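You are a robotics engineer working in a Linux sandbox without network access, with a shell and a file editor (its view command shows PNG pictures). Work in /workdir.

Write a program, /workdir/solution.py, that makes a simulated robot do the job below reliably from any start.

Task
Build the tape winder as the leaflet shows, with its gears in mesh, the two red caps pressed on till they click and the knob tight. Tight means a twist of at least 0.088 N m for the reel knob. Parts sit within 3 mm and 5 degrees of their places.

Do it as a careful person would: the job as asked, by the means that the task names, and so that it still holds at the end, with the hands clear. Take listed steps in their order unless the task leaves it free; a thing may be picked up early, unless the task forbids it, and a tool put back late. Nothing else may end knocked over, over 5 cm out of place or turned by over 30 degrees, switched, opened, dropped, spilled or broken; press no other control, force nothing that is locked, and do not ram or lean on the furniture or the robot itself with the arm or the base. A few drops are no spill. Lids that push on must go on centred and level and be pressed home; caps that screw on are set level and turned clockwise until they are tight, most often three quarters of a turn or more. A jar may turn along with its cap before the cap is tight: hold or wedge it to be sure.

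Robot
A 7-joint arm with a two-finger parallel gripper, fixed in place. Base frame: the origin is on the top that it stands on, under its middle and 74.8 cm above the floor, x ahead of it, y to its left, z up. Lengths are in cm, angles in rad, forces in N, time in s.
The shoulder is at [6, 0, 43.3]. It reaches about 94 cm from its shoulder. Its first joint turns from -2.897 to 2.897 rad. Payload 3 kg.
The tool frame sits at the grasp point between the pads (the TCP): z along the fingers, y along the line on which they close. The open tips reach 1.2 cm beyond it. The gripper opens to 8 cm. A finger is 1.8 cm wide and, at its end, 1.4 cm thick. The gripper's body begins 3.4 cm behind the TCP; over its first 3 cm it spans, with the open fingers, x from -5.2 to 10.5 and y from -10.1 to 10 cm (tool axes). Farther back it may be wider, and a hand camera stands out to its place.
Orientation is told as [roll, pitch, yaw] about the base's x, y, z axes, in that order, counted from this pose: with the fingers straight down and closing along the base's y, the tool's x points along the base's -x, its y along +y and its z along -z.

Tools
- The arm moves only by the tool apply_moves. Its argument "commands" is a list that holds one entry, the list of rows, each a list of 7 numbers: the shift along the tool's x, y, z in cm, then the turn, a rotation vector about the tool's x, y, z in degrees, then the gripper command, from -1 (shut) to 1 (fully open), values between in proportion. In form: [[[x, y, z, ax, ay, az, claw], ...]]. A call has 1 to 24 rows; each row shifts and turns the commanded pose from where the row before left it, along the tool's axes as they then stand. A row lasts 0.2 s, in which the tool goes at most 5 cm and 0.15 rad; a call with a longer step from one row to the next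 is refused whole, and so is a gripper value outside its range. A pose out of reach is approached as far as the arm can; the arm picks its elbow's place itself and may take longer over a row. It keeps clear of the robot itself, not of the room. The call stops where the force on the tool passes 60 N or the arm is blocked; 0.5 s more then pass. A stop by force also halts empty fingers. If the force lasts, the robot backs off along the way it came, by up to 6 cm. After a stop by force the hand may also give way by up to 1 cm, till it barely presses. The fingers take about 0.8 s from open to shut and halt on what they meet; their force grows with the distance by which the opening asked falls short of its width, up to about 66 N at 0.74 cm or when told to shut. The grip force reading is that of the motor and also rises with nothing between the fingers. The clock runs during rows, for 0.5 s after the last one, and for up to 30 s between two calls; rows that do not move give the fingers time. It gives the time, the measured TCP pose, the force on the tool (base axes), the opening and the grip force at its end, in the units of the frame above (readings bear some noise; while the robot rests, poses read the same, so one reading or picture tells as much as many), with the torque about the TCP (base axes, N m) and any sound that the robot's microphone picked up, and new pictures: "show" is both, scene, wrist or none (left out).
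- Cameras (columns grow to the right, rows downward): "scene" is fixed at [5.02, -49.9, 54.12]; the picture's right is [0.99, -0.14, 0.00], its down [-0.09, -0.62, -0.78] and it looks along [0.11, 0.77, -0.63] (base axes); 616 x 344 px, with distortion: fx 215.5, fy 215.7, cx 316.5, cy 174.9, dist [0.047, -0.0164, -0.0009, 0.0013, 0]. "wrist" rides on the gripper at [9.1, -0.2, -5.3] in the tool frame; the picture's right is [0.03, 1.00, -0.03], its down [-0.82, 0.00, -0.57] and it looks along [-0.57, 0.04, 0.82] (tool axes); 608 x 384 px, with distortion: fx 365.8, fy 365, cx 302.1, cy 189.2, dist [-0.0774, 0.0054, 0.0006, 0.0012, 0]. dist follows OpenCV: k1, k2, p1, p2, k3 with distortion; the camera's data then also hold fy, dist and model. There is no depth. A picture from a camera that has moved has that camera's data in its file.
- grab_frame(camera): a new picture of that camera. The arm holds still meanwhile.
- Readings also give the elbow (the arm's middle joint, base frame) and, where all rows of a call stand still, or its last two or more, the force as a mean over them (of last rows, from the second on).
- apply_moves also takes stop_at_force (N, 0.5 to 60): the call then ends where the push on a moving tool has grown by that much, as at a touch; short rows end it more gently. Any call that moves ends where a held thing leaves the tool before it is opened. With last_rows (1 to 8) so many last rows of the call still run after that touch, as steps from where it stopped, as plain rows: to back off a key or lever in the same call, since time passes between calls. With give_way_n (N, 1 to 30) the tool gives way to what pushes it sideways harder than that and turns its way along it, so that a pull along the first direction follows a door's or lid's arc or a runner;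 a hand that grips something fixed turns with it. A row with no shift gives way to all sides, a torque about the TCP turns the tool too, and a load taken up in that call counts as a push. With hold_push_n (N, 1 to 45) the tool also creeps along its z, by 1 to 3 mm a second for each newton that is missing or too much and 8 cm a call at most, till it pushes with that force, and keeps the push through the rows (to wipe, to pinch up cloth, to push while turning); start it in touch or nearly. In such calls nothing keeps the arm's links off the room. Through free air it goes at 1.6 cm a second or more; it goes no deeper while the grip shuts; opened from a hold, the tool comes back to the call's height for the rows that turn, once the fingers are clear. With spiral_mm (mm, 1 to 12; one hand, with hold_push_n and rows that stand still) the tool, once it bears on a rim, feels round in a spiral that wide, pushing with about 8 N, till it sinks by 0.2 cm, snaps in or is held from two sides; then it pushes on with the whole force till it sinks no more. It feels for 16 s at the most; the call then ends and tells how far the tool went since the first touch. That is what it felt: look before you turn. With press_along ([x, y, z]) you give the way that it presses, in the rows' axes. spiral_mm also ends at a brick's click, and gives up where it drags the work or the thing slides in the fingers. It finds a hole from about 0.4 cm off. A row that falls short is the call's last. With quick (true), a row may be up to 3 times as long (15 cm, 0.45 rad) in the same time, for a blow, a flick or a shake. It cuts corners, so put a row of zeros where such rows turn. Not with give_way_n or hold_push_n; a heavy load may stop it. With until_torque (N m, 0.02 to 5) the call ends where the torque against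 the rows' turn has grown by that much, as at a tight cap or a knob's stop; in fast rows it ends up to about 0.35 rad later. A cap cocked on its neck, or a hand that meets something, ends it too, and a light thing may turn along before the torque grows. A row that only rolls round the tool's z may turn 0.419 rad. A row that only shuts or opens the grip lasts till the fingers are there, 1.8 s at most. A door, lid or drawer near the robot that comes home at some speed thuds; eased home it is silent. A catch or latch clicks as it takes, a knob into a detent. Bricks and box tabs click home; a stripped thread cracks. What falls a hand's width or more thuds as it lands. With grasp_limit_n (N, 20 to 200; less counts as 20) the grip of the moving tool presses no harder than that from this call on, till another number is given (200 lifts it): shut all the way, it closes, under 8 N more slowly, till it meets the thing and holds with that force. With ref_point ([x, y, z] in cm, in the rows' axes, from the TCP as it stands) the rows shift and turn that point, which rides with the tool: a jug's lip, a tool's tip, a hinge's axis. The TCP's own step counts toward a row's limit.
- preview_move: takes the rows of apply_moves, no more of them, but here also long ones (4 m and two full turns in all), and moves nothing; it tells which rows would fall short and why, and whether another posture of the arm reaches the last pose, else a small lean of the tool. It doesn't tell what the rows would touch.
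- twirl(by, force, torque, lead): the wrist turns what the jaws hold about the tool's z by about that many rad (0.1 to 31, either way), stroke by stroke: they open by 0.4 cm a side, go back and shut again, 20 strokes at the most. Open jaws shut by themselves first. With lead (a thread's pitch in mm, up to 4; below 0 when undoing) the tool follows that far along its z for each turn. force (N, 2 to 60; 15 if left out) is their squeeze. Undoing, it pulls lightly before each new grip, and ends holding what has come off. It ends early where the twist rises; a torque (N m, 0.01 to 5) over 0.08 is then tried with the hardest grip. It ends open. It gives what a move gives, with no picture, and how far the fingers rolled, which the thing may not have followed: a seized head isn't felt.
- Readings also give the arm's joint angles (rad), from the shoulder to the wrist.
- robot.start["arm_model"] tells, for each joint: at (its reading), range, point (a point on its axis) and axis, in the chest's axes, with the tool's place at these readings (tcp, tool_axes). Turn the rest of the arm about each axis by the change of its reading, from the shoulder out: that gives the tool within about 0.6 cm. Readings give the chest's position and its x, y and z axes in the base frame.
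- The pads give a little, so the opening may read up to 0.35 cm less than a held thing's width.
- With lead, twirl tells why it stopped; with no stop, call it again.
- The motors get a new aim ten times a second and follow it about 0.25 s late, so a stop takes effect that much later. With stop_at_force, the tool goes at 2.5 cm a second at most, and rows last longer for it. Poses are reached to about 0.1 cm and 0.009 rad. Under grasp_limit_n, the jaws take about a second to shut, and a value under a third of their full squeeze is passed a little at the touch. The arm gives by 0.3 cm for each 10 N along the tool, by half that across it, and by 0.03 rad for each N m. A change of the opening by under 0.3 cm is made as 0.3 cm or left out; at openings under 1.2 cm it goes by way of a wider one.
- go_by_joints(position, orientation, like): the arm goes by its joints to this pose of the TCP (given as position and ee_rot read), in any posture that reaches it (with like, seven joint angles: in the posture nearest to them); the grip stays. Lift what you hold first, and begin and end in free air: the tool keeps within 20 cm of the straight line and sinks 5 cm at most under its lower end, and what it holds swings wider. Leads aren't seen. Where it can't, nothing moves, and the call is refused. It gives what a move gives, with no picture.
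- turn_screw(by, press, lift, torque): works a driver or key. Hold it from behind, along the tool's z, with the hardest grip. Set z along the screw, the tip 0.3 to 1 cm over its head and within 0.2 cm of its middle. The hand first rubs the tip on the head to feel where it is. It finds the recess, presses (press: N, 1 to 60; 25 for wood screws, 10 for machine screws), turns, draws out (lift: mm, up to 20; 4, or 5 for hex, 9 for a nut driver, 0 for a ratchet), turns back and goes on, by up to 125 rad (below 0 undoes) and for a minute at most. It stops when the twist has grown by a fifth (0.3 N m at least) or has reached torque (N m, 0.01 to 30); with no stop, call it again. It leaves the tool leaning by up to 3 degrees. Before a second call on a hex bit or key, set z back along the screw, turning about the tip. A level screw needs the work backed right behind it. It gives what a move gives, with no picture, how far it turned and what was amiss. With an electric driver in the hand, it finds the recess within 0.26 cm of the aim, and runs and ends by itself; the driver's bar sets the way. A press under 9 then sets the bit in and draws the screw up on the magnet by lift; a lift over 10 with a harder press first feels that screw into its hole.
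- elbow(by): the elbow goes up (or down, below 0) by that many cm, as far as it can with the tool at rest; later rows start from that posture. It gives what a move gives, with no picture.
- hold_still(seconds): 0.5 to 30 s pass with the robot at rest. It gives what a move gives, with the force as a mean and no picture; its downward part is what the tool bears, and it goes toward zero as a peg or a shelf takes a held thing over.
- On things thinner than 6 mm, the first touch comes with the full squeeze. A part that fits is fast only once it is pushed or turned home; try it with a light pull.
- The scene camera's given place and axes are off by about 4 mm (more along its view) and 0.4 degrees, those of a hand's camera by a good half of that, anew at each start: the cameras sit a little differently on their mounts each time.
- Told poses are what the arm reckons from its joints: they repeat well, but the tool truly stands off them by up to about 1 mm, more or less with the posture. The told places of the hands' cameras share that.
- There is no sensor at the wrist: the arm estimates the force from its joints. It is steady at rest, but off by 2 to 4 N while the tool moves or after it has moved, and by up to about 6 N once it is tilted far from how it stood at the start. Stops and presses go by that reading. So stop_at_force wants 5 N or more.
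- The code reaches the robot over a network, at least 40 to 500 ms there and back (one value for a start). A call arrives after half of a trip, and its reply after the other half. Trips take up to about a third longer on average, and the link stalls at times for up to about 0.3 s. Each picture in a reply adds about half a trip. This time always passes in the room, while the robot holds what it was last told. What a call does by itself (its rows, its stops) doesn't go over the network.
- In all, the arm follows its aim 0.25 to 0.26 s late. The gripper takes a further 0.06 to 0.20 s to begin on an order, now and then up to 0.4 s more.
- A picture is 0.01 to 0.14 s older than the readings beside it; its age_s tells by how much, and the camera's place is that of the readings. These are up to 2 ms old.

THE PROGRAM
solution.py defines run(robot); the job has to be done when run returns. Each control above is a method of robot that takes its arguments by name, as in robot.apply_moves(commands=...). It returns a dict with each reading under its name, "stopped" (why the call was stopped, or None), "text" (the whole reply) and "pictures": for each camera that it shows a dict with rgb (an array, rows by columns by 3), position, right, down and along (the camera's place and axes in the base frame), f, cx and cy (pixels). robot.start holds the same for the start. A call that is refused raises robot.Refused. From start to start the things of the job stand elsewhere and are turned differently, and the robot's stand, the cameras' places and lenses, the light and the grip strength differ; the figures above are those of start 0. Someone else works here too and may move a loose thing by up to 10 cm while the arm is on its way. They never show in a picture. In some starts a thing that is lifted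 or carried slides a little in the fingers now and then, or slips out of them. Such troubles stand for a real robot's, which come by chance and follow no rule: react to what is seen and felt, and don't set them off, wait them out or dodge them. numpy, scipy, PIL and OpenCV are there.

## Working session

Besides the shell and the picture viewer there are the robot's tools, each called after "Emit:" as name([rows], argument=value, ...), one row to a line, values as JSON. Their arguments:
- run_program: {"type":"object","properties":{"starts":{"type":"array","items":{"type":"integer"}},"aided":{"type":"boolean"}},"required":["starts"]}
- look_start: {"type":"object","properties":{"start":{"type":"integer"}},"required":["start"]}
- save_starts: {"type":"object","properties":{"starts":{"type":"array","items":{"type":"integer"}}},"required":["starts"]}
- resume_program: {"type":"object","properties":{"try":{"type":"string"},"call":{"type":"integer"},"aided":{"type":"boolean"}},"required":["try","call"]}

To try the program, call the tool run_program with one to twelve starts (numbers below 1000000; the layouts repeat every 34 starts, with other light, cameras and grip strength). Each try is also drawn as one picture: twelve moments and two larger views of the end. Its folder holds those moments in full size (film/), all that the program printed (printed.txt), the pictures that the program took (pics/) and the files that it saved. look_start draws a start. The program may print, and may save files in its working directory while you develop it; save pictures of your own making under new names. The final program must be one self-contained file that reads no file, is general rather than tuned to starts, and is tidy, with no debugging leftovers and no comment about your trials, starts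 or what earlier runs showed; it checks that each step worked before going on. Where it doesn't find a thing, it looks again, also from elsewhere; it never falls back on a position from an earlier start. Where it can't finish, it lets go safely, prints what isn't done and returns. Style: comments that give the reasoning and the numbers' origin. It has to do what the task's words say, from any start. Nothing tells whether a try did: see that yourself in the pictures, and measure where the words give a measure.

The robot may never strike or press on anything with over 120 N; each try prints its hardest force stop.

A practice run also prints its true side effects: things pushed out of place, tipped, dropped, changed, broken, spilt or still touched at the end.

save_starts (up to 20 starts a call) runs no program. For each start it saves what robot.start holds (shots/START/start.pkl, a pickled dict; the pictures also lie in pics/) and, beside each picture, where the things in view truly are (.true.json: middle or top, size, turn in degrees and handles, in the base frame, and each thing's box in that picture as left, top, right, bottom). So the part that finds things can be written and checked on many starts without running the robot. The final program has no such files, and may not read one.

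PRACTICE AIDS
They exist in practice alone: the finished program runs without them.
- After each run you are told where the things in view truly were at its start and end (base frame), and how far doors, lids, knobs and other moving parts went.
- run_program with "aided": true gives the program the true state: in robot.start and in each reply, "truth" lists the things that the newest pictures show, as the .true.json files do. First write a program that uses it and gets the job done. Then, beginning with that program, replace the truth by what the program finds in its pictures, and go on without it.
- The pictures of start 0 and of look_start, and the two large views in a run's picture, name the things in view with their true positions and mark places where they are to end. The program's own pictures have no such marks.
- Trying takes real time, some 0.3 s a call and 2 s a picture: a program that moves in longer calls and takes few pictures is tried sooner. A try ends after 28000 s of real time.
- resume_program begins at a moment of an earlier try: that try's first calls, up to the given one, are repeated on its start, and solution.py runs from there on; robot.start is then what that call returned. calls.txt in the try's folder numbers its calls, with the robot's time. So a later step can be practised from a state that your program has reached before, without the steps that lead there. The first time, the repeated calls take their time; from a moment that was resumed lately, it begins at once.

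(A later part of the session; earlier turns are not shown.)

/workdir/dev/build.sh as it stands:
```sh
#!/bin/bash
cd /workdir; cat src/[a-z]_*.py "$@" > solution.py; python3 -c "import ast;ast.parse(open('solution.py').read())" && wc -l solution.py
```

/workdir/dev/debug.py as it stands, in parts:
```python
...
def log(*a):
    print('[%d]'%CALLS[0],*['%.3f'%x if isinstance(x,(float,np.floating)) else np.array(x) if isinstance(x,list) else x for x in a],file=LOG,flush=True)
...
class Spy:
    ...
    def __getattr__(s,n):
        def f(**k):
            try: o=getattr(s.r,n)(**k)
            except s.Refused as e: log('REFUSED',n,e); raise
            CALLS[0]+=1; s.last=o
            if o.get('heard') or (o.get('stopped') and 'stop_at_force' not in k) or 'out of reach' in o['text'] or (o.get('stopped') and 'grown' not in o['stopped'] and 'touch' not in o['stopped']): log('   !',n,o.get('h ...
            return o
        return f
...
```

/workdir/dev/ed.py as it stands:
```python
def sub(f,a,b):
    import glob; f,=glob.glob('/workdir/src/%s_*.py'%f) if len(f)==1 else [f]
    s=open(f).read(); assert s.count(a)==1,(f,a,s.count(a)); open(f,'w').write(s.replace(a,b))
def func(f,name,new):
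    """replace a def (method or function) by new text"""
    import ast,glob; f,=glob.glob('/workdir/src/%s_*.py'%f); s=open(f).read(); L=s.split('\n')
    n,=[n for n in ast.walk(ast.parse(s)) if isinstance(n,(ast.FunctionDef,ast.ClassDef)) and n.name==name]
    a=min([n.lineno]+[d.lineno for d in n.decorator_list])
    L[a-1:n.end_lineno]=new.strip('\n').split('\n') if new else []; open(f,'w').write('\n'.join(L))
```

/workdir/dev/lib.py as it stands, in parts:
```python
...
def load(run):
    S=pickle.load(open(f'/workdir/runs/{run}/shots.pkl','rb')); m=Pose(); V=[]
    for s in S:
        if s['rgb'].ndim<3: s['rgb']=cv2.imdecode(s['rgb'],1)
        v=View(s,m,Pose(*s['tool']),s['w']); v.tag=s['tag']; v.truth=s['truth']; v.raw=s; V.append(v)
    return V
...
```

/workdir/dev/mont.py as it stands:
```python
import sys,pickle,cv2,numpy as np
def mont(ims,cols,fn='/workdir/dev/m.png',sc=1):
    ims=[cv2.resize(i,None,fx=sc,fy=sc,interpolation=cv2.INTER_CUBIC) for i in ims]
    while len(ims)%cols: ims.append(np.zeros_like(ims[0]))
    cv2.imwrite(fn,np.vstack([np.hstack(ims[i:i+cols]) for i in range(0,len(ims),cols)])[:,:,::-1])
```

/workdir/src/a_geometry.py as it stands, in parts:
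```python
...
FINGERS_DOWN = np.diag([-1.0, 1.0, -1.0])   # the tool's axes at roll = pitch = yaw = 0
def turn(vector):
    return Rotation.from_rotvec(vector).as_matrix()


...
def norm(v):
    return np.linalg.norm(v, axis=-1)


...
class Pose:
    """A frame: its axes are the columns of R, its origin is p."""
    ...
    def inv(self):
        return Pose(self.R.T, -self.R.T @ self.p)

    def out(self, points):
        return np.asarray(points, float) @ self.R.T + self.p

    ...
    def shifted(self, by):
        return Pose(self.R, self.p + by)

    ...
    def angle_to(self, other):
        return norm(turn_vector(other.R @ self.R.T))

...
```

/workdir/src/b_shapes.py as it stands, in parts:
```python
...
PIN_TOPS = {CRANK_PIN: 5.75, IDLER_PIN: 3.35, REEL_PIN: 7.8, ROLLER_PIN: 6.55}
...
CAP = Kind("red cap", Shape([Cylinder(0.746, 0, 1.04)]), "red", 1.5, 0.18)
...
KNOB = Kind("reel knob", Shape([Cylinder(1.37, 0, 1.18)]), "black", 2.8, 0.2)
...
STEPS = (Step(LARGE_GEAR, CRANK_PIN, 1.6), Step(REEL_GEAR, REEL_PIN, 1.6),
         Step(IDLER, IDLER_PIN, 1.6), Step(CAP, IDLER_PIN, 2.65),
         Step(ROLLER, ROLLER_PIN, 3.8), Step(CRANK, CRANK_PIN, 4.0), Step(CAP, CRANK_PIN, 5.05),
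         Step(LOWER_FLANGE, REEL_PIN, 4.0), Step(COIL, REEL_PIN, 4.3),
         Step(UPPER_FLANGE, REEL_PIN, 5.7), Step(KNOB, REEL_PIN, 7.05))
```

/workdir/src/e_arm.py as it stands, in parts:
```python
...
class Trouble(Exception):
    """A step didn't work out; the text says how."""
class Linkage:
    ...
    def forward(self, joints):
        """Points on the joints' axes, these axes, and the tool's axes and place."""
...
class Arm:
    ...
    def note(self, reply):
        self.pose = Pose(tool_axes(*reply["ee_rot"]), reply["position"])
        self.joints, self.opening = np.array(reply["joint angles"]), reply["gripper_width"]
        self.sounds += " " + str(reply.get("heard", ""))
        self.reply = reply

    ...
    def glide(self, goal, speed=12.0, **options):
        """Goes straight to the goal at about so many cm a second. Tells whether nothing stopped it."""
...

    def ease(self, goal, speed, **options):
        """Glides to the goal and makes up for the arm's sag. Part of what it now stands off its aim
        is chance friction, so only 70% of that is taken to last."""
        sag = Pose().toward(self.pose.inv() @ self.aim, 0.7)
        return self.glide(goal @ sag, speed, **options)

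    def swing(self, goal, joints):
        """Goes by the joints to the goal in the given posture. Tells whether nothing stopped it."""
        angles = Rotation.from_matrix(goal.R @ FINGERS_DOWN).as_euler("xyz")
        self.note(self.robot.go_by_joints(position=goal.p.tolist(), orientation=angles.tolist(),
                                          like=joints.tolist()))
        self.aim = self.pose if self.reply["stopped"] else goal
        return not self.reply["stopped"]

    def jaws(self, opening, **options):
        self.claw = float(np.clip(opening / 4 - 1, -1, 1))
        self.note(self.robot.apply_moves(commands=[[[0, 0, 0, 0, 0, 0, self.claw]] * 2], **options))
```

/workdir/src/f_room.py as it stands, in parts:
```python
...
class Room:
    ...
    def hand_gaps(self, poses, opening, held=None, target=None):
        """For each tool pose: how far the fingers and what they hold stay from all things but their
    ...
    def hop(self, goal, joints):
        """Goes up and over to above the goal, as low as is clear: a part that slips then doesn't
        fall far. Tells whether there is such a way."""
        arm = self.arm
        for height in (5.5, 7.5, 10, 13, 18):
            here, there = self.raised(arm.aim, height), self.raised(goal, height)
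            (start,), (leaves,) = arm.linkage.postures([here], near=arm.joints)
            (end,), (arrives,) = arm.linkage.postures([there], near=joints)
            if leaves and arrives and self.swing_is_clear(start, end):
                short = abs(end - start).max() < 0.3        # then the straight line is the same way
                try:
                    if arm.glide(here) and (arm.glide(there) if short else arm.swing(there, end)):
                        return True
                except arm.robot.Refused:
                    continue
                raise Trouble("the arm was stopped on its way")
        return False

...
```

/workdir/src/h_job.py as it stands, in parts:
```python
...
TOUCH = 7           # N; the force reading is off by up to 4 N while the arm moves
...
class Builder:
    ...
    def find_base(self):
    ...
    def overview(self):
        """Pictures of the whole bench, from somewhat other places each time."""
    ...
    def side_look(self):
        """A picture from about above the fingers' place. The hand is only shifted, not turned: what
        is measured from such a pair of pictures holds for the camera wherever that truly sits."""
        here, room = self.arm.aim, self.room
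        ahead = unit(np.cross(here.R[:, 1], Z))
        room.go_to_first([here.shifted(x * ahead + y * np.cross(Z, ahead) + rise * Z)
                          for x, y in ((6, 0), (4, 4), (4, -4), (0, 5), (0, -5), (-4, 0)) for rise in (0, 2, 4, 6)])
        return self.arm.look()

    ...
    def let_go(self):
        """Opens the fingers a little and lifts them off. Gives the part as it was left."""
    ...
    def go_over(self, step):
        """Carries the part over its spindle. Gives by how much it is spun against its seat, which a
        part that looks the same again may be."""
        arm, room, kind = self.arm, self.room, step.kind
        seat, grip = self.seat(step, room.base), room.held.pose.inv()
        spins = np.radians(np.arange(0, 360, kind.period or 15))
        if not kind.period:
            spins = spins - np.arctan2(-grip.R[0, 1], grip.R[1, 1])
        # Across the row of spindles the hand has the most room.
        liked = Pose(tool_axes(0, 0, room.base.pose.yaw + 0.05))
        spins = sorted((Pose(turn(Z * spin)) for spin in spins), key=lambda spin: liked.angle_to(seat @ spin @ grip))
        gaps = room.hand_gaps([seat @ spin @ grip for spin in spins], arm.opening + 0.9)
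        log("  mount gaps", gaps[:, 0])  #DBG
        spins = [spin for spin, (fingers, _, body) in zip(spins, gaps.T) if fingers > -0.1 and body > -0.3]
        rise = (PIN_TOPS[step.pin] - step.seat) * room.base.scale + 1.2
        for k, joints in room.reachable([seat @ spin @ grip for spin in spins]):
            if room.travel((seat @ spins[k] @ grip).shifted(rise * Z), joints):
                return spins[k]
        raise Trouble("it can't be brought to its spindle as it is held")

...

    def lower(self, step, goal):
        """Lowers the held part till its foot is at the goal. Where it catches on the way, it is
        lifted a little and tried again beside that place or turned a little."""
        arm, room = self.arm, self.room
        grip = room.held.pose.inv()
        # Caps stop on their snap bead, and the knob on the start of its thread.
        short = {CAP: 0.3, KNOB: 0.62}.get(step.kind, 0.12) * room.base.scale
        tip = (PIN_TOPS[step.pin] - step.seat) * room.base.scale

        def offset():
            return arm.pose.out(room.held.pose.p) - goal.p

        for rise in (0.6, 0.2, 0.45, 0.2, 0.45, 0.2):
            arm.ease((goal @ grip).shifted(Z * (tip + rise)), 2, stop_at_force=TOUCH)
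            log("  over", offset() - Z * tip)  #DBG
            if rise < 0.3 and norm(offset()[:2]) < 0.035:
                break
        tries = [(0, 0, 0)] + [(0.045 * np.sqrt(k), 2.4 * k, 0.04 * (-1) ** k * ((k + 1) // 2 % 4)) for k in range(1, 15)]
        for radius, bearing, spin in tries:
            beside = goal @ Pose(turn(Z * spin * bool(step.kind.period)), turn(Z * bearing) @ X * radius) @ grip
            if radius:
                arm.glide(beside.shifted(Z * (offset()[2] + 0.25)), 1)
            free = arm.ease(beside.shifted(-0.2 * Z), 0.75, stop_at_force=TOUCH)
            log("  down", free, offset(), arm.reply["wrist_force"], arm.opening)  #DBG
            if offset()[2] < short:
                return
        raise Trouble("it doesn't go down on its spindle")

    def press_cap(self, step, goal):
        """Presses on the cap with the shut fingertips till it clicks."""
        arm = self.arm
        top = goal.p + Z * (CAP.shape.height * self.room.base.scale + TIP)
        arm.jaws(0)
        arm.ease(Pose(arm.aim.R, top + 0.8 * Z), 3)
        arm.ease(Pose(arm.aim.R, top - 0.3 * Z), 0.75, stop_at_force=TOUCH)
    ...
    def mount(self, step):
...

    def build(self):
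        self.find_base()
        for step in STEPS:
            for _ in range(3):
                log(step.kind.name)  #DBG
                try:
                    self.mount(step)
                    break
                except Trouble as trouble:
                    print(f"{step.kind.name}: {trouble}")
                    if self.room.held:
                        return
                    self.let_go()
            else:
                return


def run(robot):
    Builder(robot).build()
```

```bash
cd /workdir/dev; python3 - <<'E'
from ed import *
func('e','ease','''
    def ease(self, goal, speed, **options):
        """Glides to the goal and makes up for how far the arm now stands off its aim. That comes
        from friction, so it holds only while the arm goes on in the same direction."""
        return self.glide(goal @ self.pose.inv() @ self.aim, speed, **options)
''')
func('e','swing','''
    def swing(self, goal, joints):
        """Goes by the joints to the goal in the given posture. Tells whether nothing stopped it."""
        angles = Rotation.from_matrix(goal.R @ FINGERS_DOWN).as_euler("xyz")
        try:
            self.note(self.robot.go_by_joints(position=goal.p.tolist(), orientation=angles.tolist(),
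                                              like=joints.tolist()))
        except self.robot.Refused:
            # Close to its own stand the robot plans no ways, so the tool is led along this one.
            _, _, R, p = self.linkage.forward(np.linspace(self.joints, joints, 6)[1:])
            return all(self.glide(Pose(*pose)) for pose in zip(R, p))
        self.aim = self.pose if self.reply["stopped"] else goal
        return not self.reply["stopped"]
''')
sub('f','''                try:
                    if arm.glide(here) and (arm.glide(there) if short else arm.swing(there, end)):
                        return True
                except arm.robot.Refused:
                    continue
''','''                if arm.glide(here) and (arm.glide(there) if short else arm.swing(there, end)):
                    return True
''')
sub('h','((6, 0), (4, 4), (4, -4), (0, 5), (0, -5), (-4, 0))','((4.5, 0), (3.5, 3.5), (3.5, -3.5), (0, 5), (0, -5), (-4, 0))')
sub('h','''        spins = sorted((Pose(turn(Z * spin)) for spin in spins), key=lambda spin: liked.angle_to(seat @ spin @ grip))
        gaps = room.hand_gaps([seat @ spin @ grip for spin in spins], arm.opening + 0.9)
        log("  mount gaps", gaps[:, 0])  #DBG
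        spins = [spin for spin, (fingers, _, body) in zip(spins, gaps.T) if fingers > -0.1 and body > -0.3]
''','''        spins = [Pose(turn(Z * spin)) for spin in spins]
        fingers, _, body = room.hand_gaps([seat @ spin @ grip for spin in spins], arm.opening + 0.9)
        costs = [liked.angle_to(seat @ spin @ grip) for spin in spins] - 30 * np.minimum(np.minimum(fingers, body), 0)
        log("  mount gaps", fingers[costs.argmin()], body[costs.argmin()], costs.min())  #DBG
        spins = [spins[k] for k in np.argsort(costs) if fingers[k] > -0.1 and body[k] > -0.3]
''')
func('h','lower','''
    def lower(self, step, goal):
        """Lowers the held part till its foot is at the goal."""
        arm, room = self.arm, self.room
        tool = goal @ room.held.pose.inv()
        # Caps stop on their snap bead, and the knob on the start of its thread.
        short = {CAP: 0.3, KNOB: 0.62}.get(step.kind, 0.14) * room.base.scale
        tip = (PIN_TOPS[step.pin] - step.seat) * room.base.scale

        def offset():
            return arm.pose.out(room.held.pose.p) - goal.p

        arm.glide(tool.shifted(Z * (tip + 0.8)), 1, stop_at_force=TOUCH)
        for rise in (0.5, 0.2):
            arm.ease(tool.shifted(Z * (tip + rise)), 0.75, stop_at_force=TOUCH)
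            log("  over", offset() - Z * tip)  #DBG
        for _ in range(4):
            free = arm.ease(tool.shifted(-0.2 * Z), 0.75, stop_at_force=TOUCH)
            log("  down", free, offset(), arm.reply["wrist_force"], arm.opening)  #DBG
            if offset()[2] < short:
                return
            arm.note(self.robot.apply_moves(commands=[[[0, 0, 0, 0, 0, 0, -1]] * 2], hold_push_n=8, spiral_mm=3))
            arm.aim = arm.pose
            log("  spiral", offset(), arm.reply["text"])  #DBG
            if offset()[2] < short:
                return
            if step.kind.period:
                rows = [[0, 0, 0, 0, 0, a, -1] for a in [1.5] * 5 + [-1.5] * 10 + [1.5] * 5]
                arm.note(self.robot.apply_moves(commands=[rows], hold_push_n=7))
                arm.aim = arm.pose
                log("  wiggle", offset(), arm.reply["wrist_force"])  #DBG
            tool = tool.shifted((arm.pose.p - tool.p) * [1, 1, 0])
        raise Trouble("it doesn't go down on its spindle")
''')
func('h','build','''
    def build(self):
        self.find_base()
        for step in STEPS:
            for _ in range(4):
                log(step.kind.name)  #DBG
                try:
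                    self.mount(step)
                    break
                except Trouble as trouble:
                    print(f"{step.kind.name}: {trouble}")
                    log("TROUBLE", trouble, self.arm.opening)  #DBG
                    if self.room.held and self.arm.opening > 0.8:
                        return
                    self.let_go()
            else:
                return
        self.overview()
''')
s=open('debug.py').read()
import re
a=s.index("            if o.get('heard')"); b=s.index("            return o")
s=s[:a]+'''            st=o.get('stopped')
            if o.get('heard') or (st and 'as was asked' not in st) or 'out of reach' in o['text']: log('   !',n,o.get('heard'),st,'out of reach' in o['text'],o.get('position'))
'''+s[b:]
open('debug.py','w').write(s)
E
./build.sh dev/debug.py
```

```text
1427 solution.py
```

Emit:
run_program(starts=[0,6,1,7,18,22], aided=true)

```text
start 0: the program ran to its end; ended at 374 s after 181 calls; force stops 0; side effects: winder idler cap is still touched; picture: runs/013_start0/film.png
truly, at the start (base frame, cm): large gear middle [52.7, 1.1, 1.7], turned 29.0 degrees; idler gear middle [41.0, -0.2, 0.5], turned 166.0 degrees; reel gear middle [66.7, 23.0, 2.0], turned 175.0 degrees; crank middle [35.4, 18.3, 1.8], turned 95.0 degrees; lower flange middle [69.5, 11.0, 0.9], turned 170.0 degrees; label tape coil middle [82.2, 20.6, 0.7], turned -39.0 degrees; upper flange middle [76.9, 32.1, 0.7], turned -170.0 degrees; guide roller middle [77.5, 11.8, 1.1], turned -137.0 degrees; spindle cap middle [48.9, 5.9, 0.6], turned -152.0 degrees; reel knob middle [53.7, 13.5, 0.7], turned 65.0 degrees
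truly, at the end (base frame, cm): large gear middle [45.6, 18.5, 3.2], turned 9.0 degrees; idler gear middle [49.4, 19.4, 2.1], turned -56.0 degrees; reel gear middle [52.2, 20.2, 3.5], turned -166.0 degrees; crank middle [35.4, 18.3, 1.8], turned 95.0 degrees; lower flange middle [69.5, 11.0, 0.9], turned 170.0 degrees; label tape coil middle [82.2, 20.6, 0.7], turned -39.0 degrees; upper flange middle [76.9, 32.0, 0.7], turned -170.0 degrees; guide roller middle [77.5, 11.8, 1.1], turned -137.0 degrees; spindle cap middle [49.4, 19.4, 3.3], turned 179.0 degrees; reel knob middle [53.7, 13.5, 0.7], turned 65.0 degrees; winder base middle [51.4, 19.9, 3.8], turned 15.0 degrees; work board middle [52.8, 15.5, -0.4], turned 14.0 degrees; leaflet middle [50.7, 44.2, 12.2], turned 14.0 degrees
red cap: the fingers didn't close on it
red cap: it doesn't go down on its spindle

start 6: the program ran to its end; ended at 422 s after 274 calls; force stops 0; side effects: none; picture: runs/013_start6/film.png
truly, at the start (base frame, cm): large gear middle [37.2, 17.5, 2.4], turned -179.0 degrees; idler gear middle [38.1, 1.4, 1.1], turned 78.0 degrees; reel gear middle [68.8, 11.9, 2.7], turned 21.0 degrees; crank middle [30.6, 7.9, 2.5], turned 179.0 degrees; lower flange middle [84.0, 26.0, 1.3], turned 93.0 degrees; label tape coil middle [51.7, -3.2, 1.3], turned 7.0 degrees; upper flange middle [76.3, -0.2, 1.2], turned 54.0 degrees; guide roller middle [67.7, -4.7, 0.9], turned -149.0 degrees; spindle cap middle [25.8, 18.1, 1.2], turned 130.0 degrees; spindle cap middle [50.9, 2.4, 1.2], turned -100.0 degrees; reel knob middle [48.9, 6.1, 1.3], turned 49.0 degrees; leaflet middle [59.2, 43.5, 12.5], turned -10.0 degrees; winder base middle [53.8, 15.1, 4.7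], turned 1.0 degrees; work board middle [53.9, 10.4, 0.1], turned 1.0 degrees
truly, at the end (base frame, cm): large gear middle [47.2, 15.0, 4.1], turned 179.0 degrees; idler gear middle [51.5, 15.0, 2.8], turned -133.0 degrees; reel gear middle [54.9, 15.1, 4.4], turned 1.0 degrees; crank middle [45.8, 15.0, 6.8], turned -1.0 degrees; lower flange middle [84.0, 26.0, 1.3], turned 94.0 degrees; label tape coil middle [51.7, -3.2, 1.3], turned 7.0 degrees; upper flange middle [76.3, -0.2, 1.2], turned 54.0 degrees; guide roller middle [62.1, 13.5, 5.8], turned 123.0 degrees; spindle cap middle [47.2, 14.9, 6.7], turned 86.0 degrees; spindle cap middle [51.5, 15.0, 4.1], turned -23.0 degrees; reel knob middle [48.9, 6.1, 1.3], turned 49.0 degrees; winder base middle [53.8, 15.1, 4.7], turned 1.0 degrees; work board middle [53.9, 10.4, 0.1], turned 1.0 degrees; leaflet middle [59.2, 43.5, 12.5], turned -10.0 degrees
reel gear: the arm was stopped on its way
lower flange: the fingers can't get at it
lower flange: the fingers can't get at it
lower flange: the fingers can't get at it
lower flange: the fingers can't get at it

start 1: the program ran to its end; ended at 649 s after 356 calls; force stops 0; side effects: winder tape is still touched; picture: runs/013_start1/film.png
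truly, at the start (base frame, cm): large gear middle [24.6, 20.3, 2.2], turned 78.0 degrees; idler gear middle [40.0, -0.7, 1.0], turned -92.0 degrees; reel gear middle [76.2, 29.2, 2.5], turned 72.0 degrees; crank middle [34.5, 11.1, 2.3], turned 156.0 degrees; lower flange middle [83.2, 34.0, 1.3], turned 43.0 degrees; label tape coil middle [72.5, 10.0, 1.1], turned 134.0 degrees; upper flange middle [79.8, 11.5, 1.1], turned 22.0 degrees; guide roller middle [71.2, 17.5, 1.6], turned -33.0 degrees; spindle cap middle [38.3, 6.8, 1.1], turned 116.0 degrees; spindle cap middle [46.5, 11.9, 1.1], turned -58.0 degrees; reel knob middle [54.7, 8.0, 1.2], turned 129.0 degrees; leaflet middle [44.3, 45.3, 13.7], turned 6.0 degrees
truly, at the end (base frame, cm): large gear middle [46.7, 19.9, 3.8], turned -88.0 degrees; idler gear middle [50.7, 20.4, 2.6], turned 92.0 degrees; reel gear middle [53.8, 21.0, 4.1], turned 5.0 degrees; crank middle [45.4, 19.8, 6.3], turned 2.0 degrees; lower flange middle [53.9, 20.9, 5.4], turned 5.0 degrees; label tape coil middle [77.1, 23.3, 24.3], turned 82.0 degrees; upper flange middle [79.9, 11.5, 1.1], turned 22.0 degrees; guide roller middle [60.8, 20.4, 5.4], turned -54.0 degrees; spindle cap middle [46.7, 19.8, 6.2], turned 93.0 degrees; spindle cap middle [50.7, 20.5, 3.8], turned -124.0 degrees; reel knob middle [54.7, 8.0, 1.2], turned 129.0 degrees; winder base middle [52.9, 20.8, 4.4], turned 9.0 degrees; work board middle [53.6, 16.0, 0.0], turned 9.0 degrees; orange t-shirt middle [104.1, 30.0, 1.8], its own corners (two of the hem, then the upper outer ends) [[107.1, 25.4, -0.1], [103.4, 30.3, -0.2], [109.7, 34.2, -0.3], [93.4, 23.9, -0.3]], the middle of its top edge [99.9, 34.0, -0.2], 22% lying open; leaflet middle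 [44.3, 45.3, 13.7], turned 6.0 degrees
tape coil: the fingers didn't close on it
tape coil: it is nowhere to be seen
tape coil: it is nowhere to be seen
tape coil: it is nowhere to be seen

start 7: the program ran to its end; ended at 221 s after 139 calls; force stops 0; side effects: winder crank cap is still touched; picture: runs/013_start7/film.png
truly, at the start (base frame, cm): large gear middle [17.1, -29.7, 2.0], turned 53.0 degrees; idler gear middle [27.4, -8.4, 0.9], turned -16.0 degrees; reel gear middle [49.4, -40.7, 2.3], turned 33.0 degrees; crank middle [25.7, -19.2, 2.1], turned 30.0 degrees; lower flange middle [59.1, -55.7, 1.2], turned -148.0 degrees; label tape coil middle [45.8, -44.8, 1.0], turned -62.0 degrees; upper flange middle [41.1, -57.9, 1.0], turned 2.0 degrees; guide roller middle [22.5, -35.6, 1.4], turned 79.0 degrees; spindle cap middle [26.9, -47.3, 0.1], turned -98.0 degrees; spindle cap middle [31.0, -30.7, 1.0], turned 113.0 degrees; reel knob middle [33.6, -42.1, 1.1], turned 31.0 degrees; winder base middle [40.0, -30.3, 4.1], turned -52.0 degrees; work board middle [36.2, -33.2, 0.0], turned -52.0 degrees; leaflet middle [61.7, -19.4, 12.7], turned -54.0 degrees
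truly, at the end (base frame, cm): crank middle [25.7, -19.2, 2.1], turned 30.0 degrees; lower flange middle [59.1, -55.7, 1.2], turned -148.0 degrees; label tape coil middle [45.8, -44.8, 1.0], turned -62.0 degrees; upper flange middle [41.1, -57.9, 1.0], turned 2.0 degrees; guide roller middle [22.5, -35.6, 1.4], turned 79.0 degrees; spindle cap middle [26.9, -47.3, 0.1], turned -98.0 degrees; spindle cap middle [31.0, -30.7, 1.0], turned 113.0 degrees; reel knob middle [33.6, -42.1, 1.1], turned 31.0 degrees; work board middle [36.2, -33.2, 0.0], turned -52.0 degrees; winder base middle [40.0, -30.0, 4.1], turned -53.0 degrees; leaflet middle [61.7, -19.4, 12.7], turned -54.0 degrees
red cap: it can't be brought to its spindle as it is held

start 18: the program ran to its end; ended at 309 s after 206 calls; force stops 0; side effects: none; picture: runs/013_start18/film.png
truly, at the start (base frame, cm): large gear middle [26.6, -6.0, 2.6], turned -32.0 degrees; idler gear middle [18.4, -26.6, 1.4], turned 83.0 degrees; reel gear middle [42.2, -38.6, 2.9], turned -106.0 degrees; crank middle [18.9, -8.6, 2.7], turned -179.0 degrees; lower flange middle [67.2, -35.3, 1.7], turned 79.0 degrees; label tape coil middle [57.3, -51.6, 1.5], turned -25.0 degrees; upper flange middle [49.3, -42.0, 1.5], turned 136.0 degrees; guide roller middle [48.7, -34.8, 2.0], turned -132.0 degrees; spindle cap middle [23.0, -15.1, 1.5], turned -176.0 degrees; spindle cap middle [33.7, -25.5, 1.5], turned -118.0 degrees; reel knob middle [25.1, -29.7, 1.6], turned 65.0 degrees; work board middle [38.5, -23.8, 0.4], turned -33.0 degrees; winder base middle [41.2, -19.8, 4.8], turned -33.0 degrees
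truly, at the end (base frame, cm): large gear middle [35.9, -16.3, 4.2], turned -34.0 degrees; idler gear middle [39.4, -18.6, 3.0], turned -108.0 degrees; reel gear middle [42.0, -20.3, 4.5], turned -123.0 degrees; crank middle [18.9, -8.6, 2.7], turned -179.0 degrees; lower flange middle [67.2, -35.3, 1.7], turned 79.0 degrees; label tape coil middle [57.3, -51.6, 1.5], turned -25.0 degrees; upper flange middle [49.3, -42.0, 1.5], turned 136.0 degrees; guide roller middle [46.8, -25.5, 5.9], turned -136.0 degrees; spindle cap middle [23.0, -15.1, 1.5], turned -176.0 degrees; spindle cap middle [39.4, -18.6, 4.2], turned 178.0 degrees; reel knob middle [25.1, -29.7, 1.6], turned 65.0 degrees; winder base middle [41.2, -19.8, 4.8], turned -33.0 degrees; work board middle [38.5, -23.8, 0.4], turned -33.0 degrees; leaflet middle [60.5, -5.9, 13.3], turned -31.0 degrees
crank: the fingers can't get at it
crank: the fingers can't get at it
crank: the fingers can't get at it
crank: the fingers can't get at it

start 22: the program ran to its end; ended at 504 s after 355 calls; force stops 0; side effects: winder tape is still touched; picture: runs/013_start22/film.png
truly, at the start (base frame, cm): large gear middle [29.6, -29.0, 2.0], turned 121.0 degrees; idler gear middle [9.9, -41.4, 0.0], turned 38.0 degrees; reel gear middle [17.2, -35.4, 2.3], turned 43.0 degrees; crank middle [23.8, -23.0, 2.1], turned 8.0 degrees; lower flange middle [35.8, -71.0, 1.2], turned -50.0 degrees; label tape coil middle [17.0, -48.6, 1.1], turned 111.0 degrees; upper flange middle [54.5, -68.1, 1.0], turned 133.0 degrees; guide roller middle [47.1, -53.5, 1.5], turned 12.0 degrees; spindle cap middle [21.0, -32.6, 1.0], turned 26.0 degrees; spindle cap middle [30.1, -52.5, 1.0],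 turned -148.0 degrees; reel knob middle [21.0, -52.7, 1.1], turned -15.0 degrees; leaflet middle [54.5, -24.6, 12.4], turned -73.0 degrees; winder base middle [35.4, -44.3, 4.1], turned -59.0 degrees; work board middle [31.5, -46.6, 0.0], turned -59.0 degrees
truly, at the end (base frame, cm): large gear middle [32.5, -39.3, 3.5], turned 121.0 degrees; idler gear middle [34.4, -42.5, 2.4], turned 136.0 degrees; reel gear middle [35.9, -45.0, 3.8], turned 31.0 degrees; crank middle [31.9, -38.3, 5.8], turned -59.0 degrees; lower flange middle [35.9, -45.0, 5.0], turned -58.0 degrees; label tape coil middle [43.3, -66.8, 26.7], turned 168.0 degrees; upper flange middle [54.5, -68.1, 1.0], turned 133.0 degrees; guide roller middle [37.8, -51.1, 5.0], turned -77.0 degrees; spindle cap middle [32.5, -39.3, 5.7], turned 11.0 degrees; spindle cap middle [34.4, -42.5, 3.5], turned 153.0 degrees; reel knob middle [21.0, -52.7, 1.1], turned -15.0 degrees; winder base middle [35.5, -44.3, 4.1], turned -59.0 degrees; work board middle [31.5, -46.6, 0.0], turned -59.0 degrees; orange t-shirt middle [63.4, -88.1, 1.7], its own corners (two of the hem, then the upper outer ends) [[60.3, -92.7, -0.2], [63.5, -87.4, -0.3], [69.4, -91.8, -0.4], [53.8, -80.5, -0.3]], the middle of its top edge [65.5, -82.8, -0.3], 22% lying open; leaflet middle [54.5, -24.6, 12.4], turned -73.0 degrees
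large gear: it no longer lies where it was seen
tape coil: the fingers didn't close on it
tape coil: it is nowhere to be seen
tape coil: it is nowhere to be seen
tape coil: it is nowhere to be seen
```

```bash
cd /workdir; cat > dev/lg <<'E'
#!/bin/bash
# lg run from to
awk -v a=${2:-0} -v b=${3:-9999} '{n=substr($1,2)+0; if (substr($1,1,1)!="[") n=last; last=n; if (n>=a && n<=b) print}' /workdir/runs/$1/log.txt | grep -v -e stock | uniq | sed -e 's/time_s.*//' | cut -c1-${W:-200}
E
chmod +x dev/lg; W=330 dev/lg 013_start0 75 | grep -v -e over -e '^[a-z]'
```

```text
[75]   down False [0.04 0.01 0.  ] [-1.7  1.1  1.1] 1.320
[78]   check 0.547 [0.01 0.02 0.07] 0.156
[78] idler gear
[85]   close 0.761 [40.96 -0.17  0.47] [ 0.03  0.01 -0.04] 0.078 lean 0
[91]   grip [-0.01 -0.05 -0.08] -0.079 [-1.   0.2 -0.6]
[91]   mount gaps 0.059 -0.010 2.862
[103]   held 0.712 [-0.01  0.03 -0.02] [ 0.07 -0.1  -0.05] 3.170
[103]   base [-0.07 -0.04 -0.03] [-0.01 -0.02  0.33] [0.51 0.46]
[103]   gear -0.823 [0.73 0.66]
[103]   gear 0.205 [0.51 0.61]
[107]   down False [-0.02 -0.01  0.76] [-1.6  0.7  1.1] 3.170
[108]   spiral [-0.11 -0.03  0.65] 
[109]   wiggle [-0.   -0.1   0.47] [-10.6   8.3   6.7]
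[110]   down False [ 0.02 -0.08  0.48] [-1.8  1.8  0.5] 3.170
[111]    ! apply_moves None stopped in row 2: it sank and bears again, or is held from two sides; the commanded pose is now the measured one False [49.54 19.63  2.98]
[111]   spiral [ 0.02 -0.04 -0.01] 
[114]   check 0.699 [-0.01 -0.06  0.08] 1.142
[114] red cap
[121]   close 0.796 [48.91  5.85  0.54] [ 0.03 -0.01 -0.01] 0.088 lean 0
[127]   grip [-0.04  0.04 -0.  ] -1.433 [-1.9  1.2  0.9]
[127] TROUBLE the fingers didn't close on it 0.000
[129] red cap
[136]   close 0.786 [22.8  14.67  0.57] [-0.    0.    0.03] 0.178 lean -0.200
[142]   grip [-0.02  0.01 -0.03] -0.083 [-1.   0.1  0. ]
[154]   close 0.781 [42.97  5.59  0.55] [-0.01  0.01 -0.03] 0.114 lean 0
[160]   grip [ 0.   -0.02  0.01] -0.083 [-2.4  0.3  0.3]
[160]   mount gaps 0.139 0.436 0.051
[170]   held 0.610 [-0.03  0.03 -0.06] [-0.   -0.57  0.01] 1.320
[170]   base [-0.02 -0.07 -0.09] [-0.1  -0.07 -0.28] [0.6  0.41]
[170]   gear -5.304 [0.75 0.69]
[170]   gear 0.076 [0.57 0.55]
[174]   down False [-0.   -0.01  0.65] [-2.3  0.7 -0.3] 1.320
[175]    ! apply_moves None stopped in row 2: it sank and bears again, or is held from two sides; the commanded pose is now the measured one False [49.42 19.64  4.1 ]
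[175]   spiral [-0.1   0.03  0.29] 
[176]   down False [-0.08  0.04  0.3 ] [-1.8  1.1 -0.2] 1.320
[177]    ! apply_moves None stopped in row 2: it sank and bears again, or is held from two sides; the commanded pose is now the measured one False [49.42 19.53  4.1 ]
[177]   spiral [-0.09 -0.06  0.29] 
[178]   down False [-0.1  -0.04  0.29] [-1.5  0.4  0. ] 1.320
[179]    ! apply_moves None stopped in row 2: it sank and bears again, or is held from two sides; the commanded pose is now the measured one False [49.36 19.42  4.11]
[179]   spiral [-0.15 -0.17  0.3 ] 
[180]   down False [-0.13 -0.18  0.3 ] [-2.2 -0.5 -0.3] 1.320
[181]    ! apply_moves None stopped in row 2: it sank and bears again, or is held from two sides; the commanded pose is now the measured one False [49.33 19.37  4.11]
[181]   spiral [-0.18 -0.22  0.3 ] 
[181] TROUBLE it doesn't go down on its spindle 1.320
[181] real 638.901 cpu 33.599
```

```bash
cd /workdir; grep -A14 spiral runs/013_start0/log.txt | head -20 | cut -c1-300
```

```text
[48]   spiral [-0.08 -0.03  0.06] time_s: 104.2
position: [45.81, 18.7, 5.26]
ee_rot: [-0.009, -0.005, 0.234]
wrist_force: [-1.8, 0.3, 0.2]
mean force: [-2.82, 1.07, 4.93]
wrist_torque: [0.08, -0.23, 0.08]
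gripper_width: 1.29
gripper_force: 38.7
joint angles: [-0.061, 0.695, 0.312, 2.363, -1.114, 0.23, 1.049]
elbow: [32.4, 0.87, 62.59]
joints allow a turn about the tool's z of: [2.793, -4.712]
the tool went since the first touch: [-0.05, -0.02, 0.0]
chest position: [-0.01, -0.0, 43.3]
chest axes: [[1.0, 0.0, 0.0], [0.0, 1.0, 0.0], [0.0, 0.0, 1.0]]
stopped in row 2: it sank and bears again, or is held from two sides; the commanded pose is now the measured one
--
[108]   spiral [-0.11 -0.03  0.65] time_s: 219.8
position: [49.44, 19.66, 3.64]
ee_rot: [0.025, -0.016, 2.826]
wrist_force: [-12.8, 11.9, 6.9]
```

```bash
cd /workdir; sed -i 's/grep -v -e stock/grep "^\\[" | grep -v -e stock/' dev/lg; for s in 6 1; do echo == $s; dev/lg 013_start$s | grep -v -e ' over' -e 'it sank' -e 'mount gaps' -e ' press .*\[\]' -e ' gear -\?[0-9]' -e ' grip '; done | cut -c1-130
```

```text
== 6
[26] base [53.79 15.06  0.56] 1.326 1.077 [0.63 0.61 0.51 0.58 0.54 0.62 0.6  0.61 0.59 0.6  0.6  0.65]
[26] leaflet 0.243 [ 4.81 18.62 -0.82]
[26] large gear
[31]   close 0.667 [37.26 17.51  2.34] [-0.    0.02 -0.08] 0.055 lean 0
[44]   held 0.631 [0.05 0.02 0.24] [-0.05  0.49 -0.12] 1.430
[44]   base [ 0.04  0.   -0.04] [-0.08 -0.09 -0.08] [0.7  0.47]
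[49]   down False [-0.03  0.    0.1 ] [-1.  -0.2  2.6] 1.430
[52]   check 0.650 [-0.02 -0.02  0.04] 0.015
[52] reel gear
[59]   close 0.564 [68.78 11.92  2.7 ] [-0.02 -0.   -0.  ] 0.165 lean 0
[66]    ! apply_moves None stopped in row 4: the held thing left the tool; the commanded pose is now the measured one False [68.66
[66] TROUBLE the arm was stopped on its way 0.000
[68] reel gear
[86]   close 0.582 [68.8  11.97  2.69] [0.03 0.01 0.01] 0.032 lean 0
[98]   held 0.558 [ 0.01 -0.03  0.03] [-0.07  0.5   0.12] 1.480
[98]   base [ 0.02  0.01 -0.05] [-0.03 -0.08 -0.03] [0.64 0.66]
[103]   down False [ 0.04  0.01 -0.  ] [-2.5 -1.6  0.8] 1.480
[106]   check 0.519 [0.01 0.03 0.08] 0.325
[106] idler gear
[113]   close 0.712 [38.16  1.47  1.07] [ 0.03  0.03 -0.01] 0.104 lean 0
[131]   held 0.658 [-0.    0.01 -0.01] [-0.04  0.01  0.04] 3.590
[131]   base [ 0.01  0.03 -0.02] [-0.02  0.02  0.2 ] [0.41 0.45]
[135]   down False [-0.02  0.01 -0.01] [ 1.  -0.8  1.9] 3.590
[138]   check 0.764 [0.01 0.01 0.03] 0.401
[138] red cap
[145]   close 0.787 [50.89  2.39  1.08] [ 0.02  0.02 -0.03] 0.267 lean 0
[161]   held 0.596 [-0.02  0.02 -0.03] [ 0.01 -0.38  0.01] 1.530
[161]   base [ 0.02  0.02 -0.01] [0.02 0.   0.21] [0.41 0.44]
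[165]   down False [0.   0.01 0.12] [ 1.5 -3.5  2.2] 1.530
[175]    ! apply_moves snap None False [51.56 15.07  5.95]
[175]   press [0.04 0.06 0.22] [-6.7 -2.6 25.1] ['snap']
[177]   check 0.723 [0.   0.   0.05] 0.688
[177] guide roller
[184]   close 0.658 [67.69 -4.74  0.9 ] [ 0.03 -0.02  0.07] 0.401 lean 0
[196]   held 0.617 [-0.05  0.03  0.03] [ 0.09  0.45 -0.14] 2.210
[196]   base [ 0.04  0.04 -0.03] [-0.03 -0.02 -0.09] [0.46 0.49]
[200]   down False [0.07 0.06 0.02] [-0.6 -3.7  0.8] 2.210
[203]   check 0.560 [-0.   -0.02  0.03] 0.638
[203] crank
[210]   close 0.514 [30.64  7.87  2.38] [ 0.04  0.01 -0.02] 0.180 lean 0
[223]   held 0.443 [-0.11  0.18 -0.05] [-0.03  1.06 -5.77] 2.810
[223]   base [ 0.02 -0.   -0.05] [-0.17  0.06  0.02] [0.48 0.41]
[227]   down True [0.01 0.02 0.1 ] [ 0.4 -1.   6.5] 2.810
[230]   check 0.465 [0.   0.05 0.12] 3.460
[230] red cap
[237]   close 0.746 [25.86 18.07  1.16] [ 0.02 -0.    0.04] 0.202 lean 0
[250]   held 0.398 [0.02 0.03 0.01] [-0.01 -1.12 -0.01] 1.510
[250]   base [ 0.06 -0.   -0.11] [-0.06 -0.04  0.05] [0.43 0.36]
[254]   down False [-0.03  0.05  0.32] [-0.1 -3.5  2.7] 1.510
[264]    ! apply_moves snap None False [47.2  14.92  8.53]
[264]   press [0.02 0.02 0.32] [-5.2 -3.7 23.4] ['snap']
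[266]   check 0.538 [-0.   -0.    0.12] 0.065
[266] lower flange
[266] TROUBLE the fingers can't get at it 0.000
[268] lower flange
[268] TROUBLE the fingers can't get at it 0.990
[270] lower flange
[270] TROUBLE the fingers can't get at it 1.900
[272] lower flange
[272] TROUBLE the fingers can't get at it 2.810
[274] real 586.448 cpu 63.296
== 1
[26] base [52.84 20.75  0.49] 8.800 1.013 [0.61 0.6  0.6  0.55 0.6  0.61 0.57 0.58 0.61 0.59 0.61 0.61]
[26] leaflet 0.270 [-4.23 14.84 -0.82]
[26] large gear
[31]   close 0.645 [24.62 20.25  2.22] [-0.01  0.08 -0.02] 0.140 lean 0
[44]   held 0.622 [-0.01  0.02 -0.04] [ 0.04  0.16 -0.13] 1.390
[44]   base [ 0.03  0.02 -0.03] [-0.03 -0.12 -0.06] [0.68 0.55]
[49]   down False [-0.    0.05  0.08] [ 1.5 -1.8 -1.2] 1.390
[52]   check 0.624 [-0.02 -0.    0.08] 0.161
[52] reel gear
[59]   close 0.566 [76.16 29.16  2.5 ] [ 0.02  0.02 -0.02] 0.147 lean 0
[71]   held 0.529 [-0.05 -0.    0.01] [ 0.07  0.56 -0.18] 1.390
[71]   base [0.   0.02 0.  ] [-0.03 -0.04  0.02] [0.62 0.6 ]
[76]   down True [ 0.1   0.01 -0.02] [-1.7 -1.8  1.7] 1.390
[79]   check 0.501 [0.02 0.01 0.04] 0.405
[79] idler gear
[86]   close 0.687 [40.01 -0.68  0.98] [-0.01  0.04 -0.04] 0.249 lean 0
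[91]   close 0.660 [40.01 -0.7   0.99] [-0.   -0.02  0.01] 0.118 lean 0
[109]   held 0.671 [ 0.01  0.   -0.04] [-0.03 -0.24 -0.02] 3.360
[109]   base [-0.01  0.05  0.  ] [ 0.14 -0.04  0.17] [0.46 0.51]
[113]   down False [-0.02  0.06  0.84] [ 0.7 -1.7 -1.8] 3.360
[114]   spiral [-0.05  0.01  0.86] 
[115]   wiggle [-0.    0.02 -0.  ] [-2.2 -2.3  7.9]
[116]   down False [0.   0.01 0.01] [ 0.4 -1.2  0.5] 3.360
[119]   check 0.717 [-0.   -0.03 -0.02] 0.705
[119] red cap
[126]   close 0.774 [46.44 11.83  1.04] [-0.01  0.05 -0.  ] 0.258 lean 0
[143]   held 0.410 [-0.01 -0.01 -0.02] [ 0.   -0.67  0.01] 1.420
[143]   base [-0.02  0.04  0.  ] [ 0.09 -0.06  0.  ] [0.55 0.47]
[147]   down False [ 0.01 -0.02  0.2 ] [ 2.7 -1.4  1. ] 1.420
[156]    ! apply_moves snap None False [50.72 20.5   5.63]
[156]   press [0.03 0.04 0.2 ] [-5.1 -1.3 16.4] ['snap']
[158]   check 0.731 [0.   0.   0.08] 0.621
[158] guide roller
[165]   close 0.610 [71.17 17.47  1.59] [ 0.    0.02 -0.01] 0.264 lean 0
[177]   held 0.564 [-0.01  0.02 -0.04] [ 0.04 -0.32  0.01] 2.230
[177]   base [ 0.03  0.02 -0.09] [-0.07 -0.11 -0.01] [0.5  0.54]
[181]   down True [0.04 0.01 0.12] [-1.7 -3.3 -0.3] 2.230
[184]   check 0.592 [ 0.   -0.    0.16] 0.820
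[184] crank
[191]   close 0.568 [34.54 11.02  2.21] [ 0.03  0.07 -0.04] 0.623 lean 0
[204]   held 0.554 [-0.04  0.05 -0.07] [ 0.08 -0.49 -1.  ] 2.640
[204]   base [-0.03  0.   -0.05] [-0.03  0.02 -0.01] [0.54 0.42]
[208]   down False [-0.   -0.03  0.1 ] [-0.2 -2.7 -2.3] 2.640
[211]   check 0.553 [-0.   0.   0.1] 3.630
[211] red cap
[218]   close 0.720 [38.29  6.74  1.03] [-0.    0.06  0.01] 0.148 lean 0
[231]   held 0.451 [-0.03  0.03 -0.04] [-0.01 -0.3   0.  ] 1.420
[231]   base [ 0.01  0.   -0.02] [-0.   -0.06 -0.11] [0.4  0.36]
[235]   down False [0.02 0.01 0.21] [ 0.1 -1.8 -1.4] 1.420
[243]    ! apply_moves snap None False [46.71 19.85  8.05]
[243]   press [0.07 0.04 0.21] [-0.8 -3.5 12.7] ['snap']
[245]   check 0.528 [-0.    0.01  0.09] 1.160
[245] lower flange
[252]   close 0.795 [83.17 33.9   1.38] [-0.02 -0.1   0.15] 0.127 lean 0.600
[274]   close 0.772 [62.58 10.07  1.41] [-0.03 -0.01 -0.02] 0.092 lean 0
[287]   held 0.605 [0.05 0.03 0.01] [ 0.06 -0.73  0.03] 2.320
[287]   base [ 0.08  0.01 -0.07] [ 0.05 -0.07  0.02] [0.53 0.54]
[292]   down False [-0.05  0.05  0.14] [ 0.2  0.2 -1.4] 2.320
[295]   check 0.723 [-0.01  0.01  0.11] 0.270
[295] tape coil
[302]   close 0.800 [72.54  9.96  1.15] [-0.    0.   -0.04] 0.114 lean 0
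[308] TROUBLE the fingers didn't close on it 1.360
[310] tape coil
[324] TROUBLE it is nowhere to be seen 7.950
[326] tape coil
[339] TROUBLE it is nowhere to be seen 7.950
[341] tape coil
[354] TROUBLE it is nowhere to be seen 7.950
[356] real 840.538 cpu 56.841
```

```bash
cd /workdir/dev; cat > mv.py <<'E'
import pickle,sys,numpy as np
# prints changes of truth over the pictures of a run
for r in sys.argv[1:]:
    S=pickle.load(open(f'/workdir/runs/{r}/shots.pkl','rb')); D={}; print('==',r)
    for i,s in enumerate(S):
        for t in s['truth'] or []:
            k=t.get('id',t['name']); c=np.array(t['centre'])
            if np.linalg.norm(c-s['tool'][1])<3.5 and s['w']<7: continue
            old=D.setdefault(k,[])
            if all(np.linalg.norm(c-o)>.35 for o in old):
                if len(old)>=1+(k=='spindle cap'): print(i,s['tag'],k,c,t['yaw'],t['size'])
                old.append(c)
E
python3 mv.py 013_start0 013_start6; python3 -c "
import pickle; print(pickle.load(open('/workdir/runs/013_start0/shots.pkl','rb'))[20]['truth'][0])"
```

```text
== 013_start0
16 51 large gear [45.8 18.7  3.2] 14.0 [5.3, 5.3, 3.3]
21 78 reel gear [52.4 20.4  3.5] -165.0 [3.4, 3.4, 3.8]
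26 114 idler gear [49.5 19.6  2.1] -56.0 [3.4, 3.4, 1.0]
31 152 spindle cap [43.   5.6  0.6] -165.0 [1.4, 1.4, 1.1]
32 154 spindle cap [55.4  6.   0.6] -146.0 [1.4, 1.4, 1.1]
== 013_start6
16 52 large gear [47.2 14.9  4.1] -179.0 [5.9, 5.9, 3.7]
29 106 reel gear [54.8 15.1  4.4] 1.0 [3.8, 3.8, 4.3]
34 138 idler gear [51.5 15.1  2.8] -133.0 [3.8, 3.8, 1.1]
39 177 spindle cap [51.5 15.   4.1] -23.0 [1.6, 1.6, 1.3]
45 208 guide roller [62.1 13.5  5.8] 123.0 [2.4, 2.4, 2.4]
50 235 crank [45.8 15.   6.8] -1.0 [5.4, 2.9, 3.9]
{'name': 'large gear', 'centre': [45.8, 18.7, 3.2], 'size': [5.3, 5.3, 3.3], 'yaw': 14.0, 'tilt': 0, 'foot_top_z': [1.6, 4.8]}
```

```bash
cd /workdir/dev; ./lg 013_start1 296 311; ./lg 013_start22 290 312; grep -n '^30[2-9]\|^31[01]' ../runs/013_start1/calls.txt | cut -c1-220; python3 - <<'E'
from lib import *
ims=[]
for r in ('013_start1','013_start22'):
    V=load(r); k=[i for i,v in enumerate(V) if 296<v.tag<316]
    print([(i,V[i].tag) for i in k])
    ims+=[V[i].rgb for i in k[:3]]
cv2.imwrite('m.png',np.hstack([np.vstack(ims[:3]),np.vstack(ims[3:])])[...,::-1])
E
```

```text
[302]   close 0.800 [72.54  9.96  1.15] [-0.    0.   -0.04] 0.114 lean 0
[308]   grip [ 0.03 -0.1   0.07] -3.505 [ 0.3  0.  -1.3]
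[308] TROUBLE the fingers didn't close on it 1.360
[310] tape coil
[291]   down False [0.03 0.03 0.1 ] [ 0.1 -1.   0.9] 2.140
[294]   check 0.680 [0.02 0.04 0.1 ] 0.578
[294] tape coil
[301]   close 0.545 [ 17.02 -48.56   1.08] [0.01 0.14 0.18] 0.780 lean 0
[307]   grip [ 0.    0.04 -0.07] -3.055 [-0.1  0.2  1.9]
[307] TROUBLE the fingers didn't close on it 1.430
[309] tape coil
302:302 553.0 s grab_frame
303:303 555.1 s apply_moves
304:304 556.5 s apply_moves
305:305 558.9 s apply_moves
306:306 560.8 s apply_moves
307:307 562.4 s apply_moves
308:308 564.8 s apply_moves
309:309 566.4 s apply_moves
310:310 568.3 s apply_moves
311:311 570.1 s apply_moves
[(56, 300), (57, 302), (58, 314)]
[(62, 299), (63, 301), (64, 313), (65, 315)]
```

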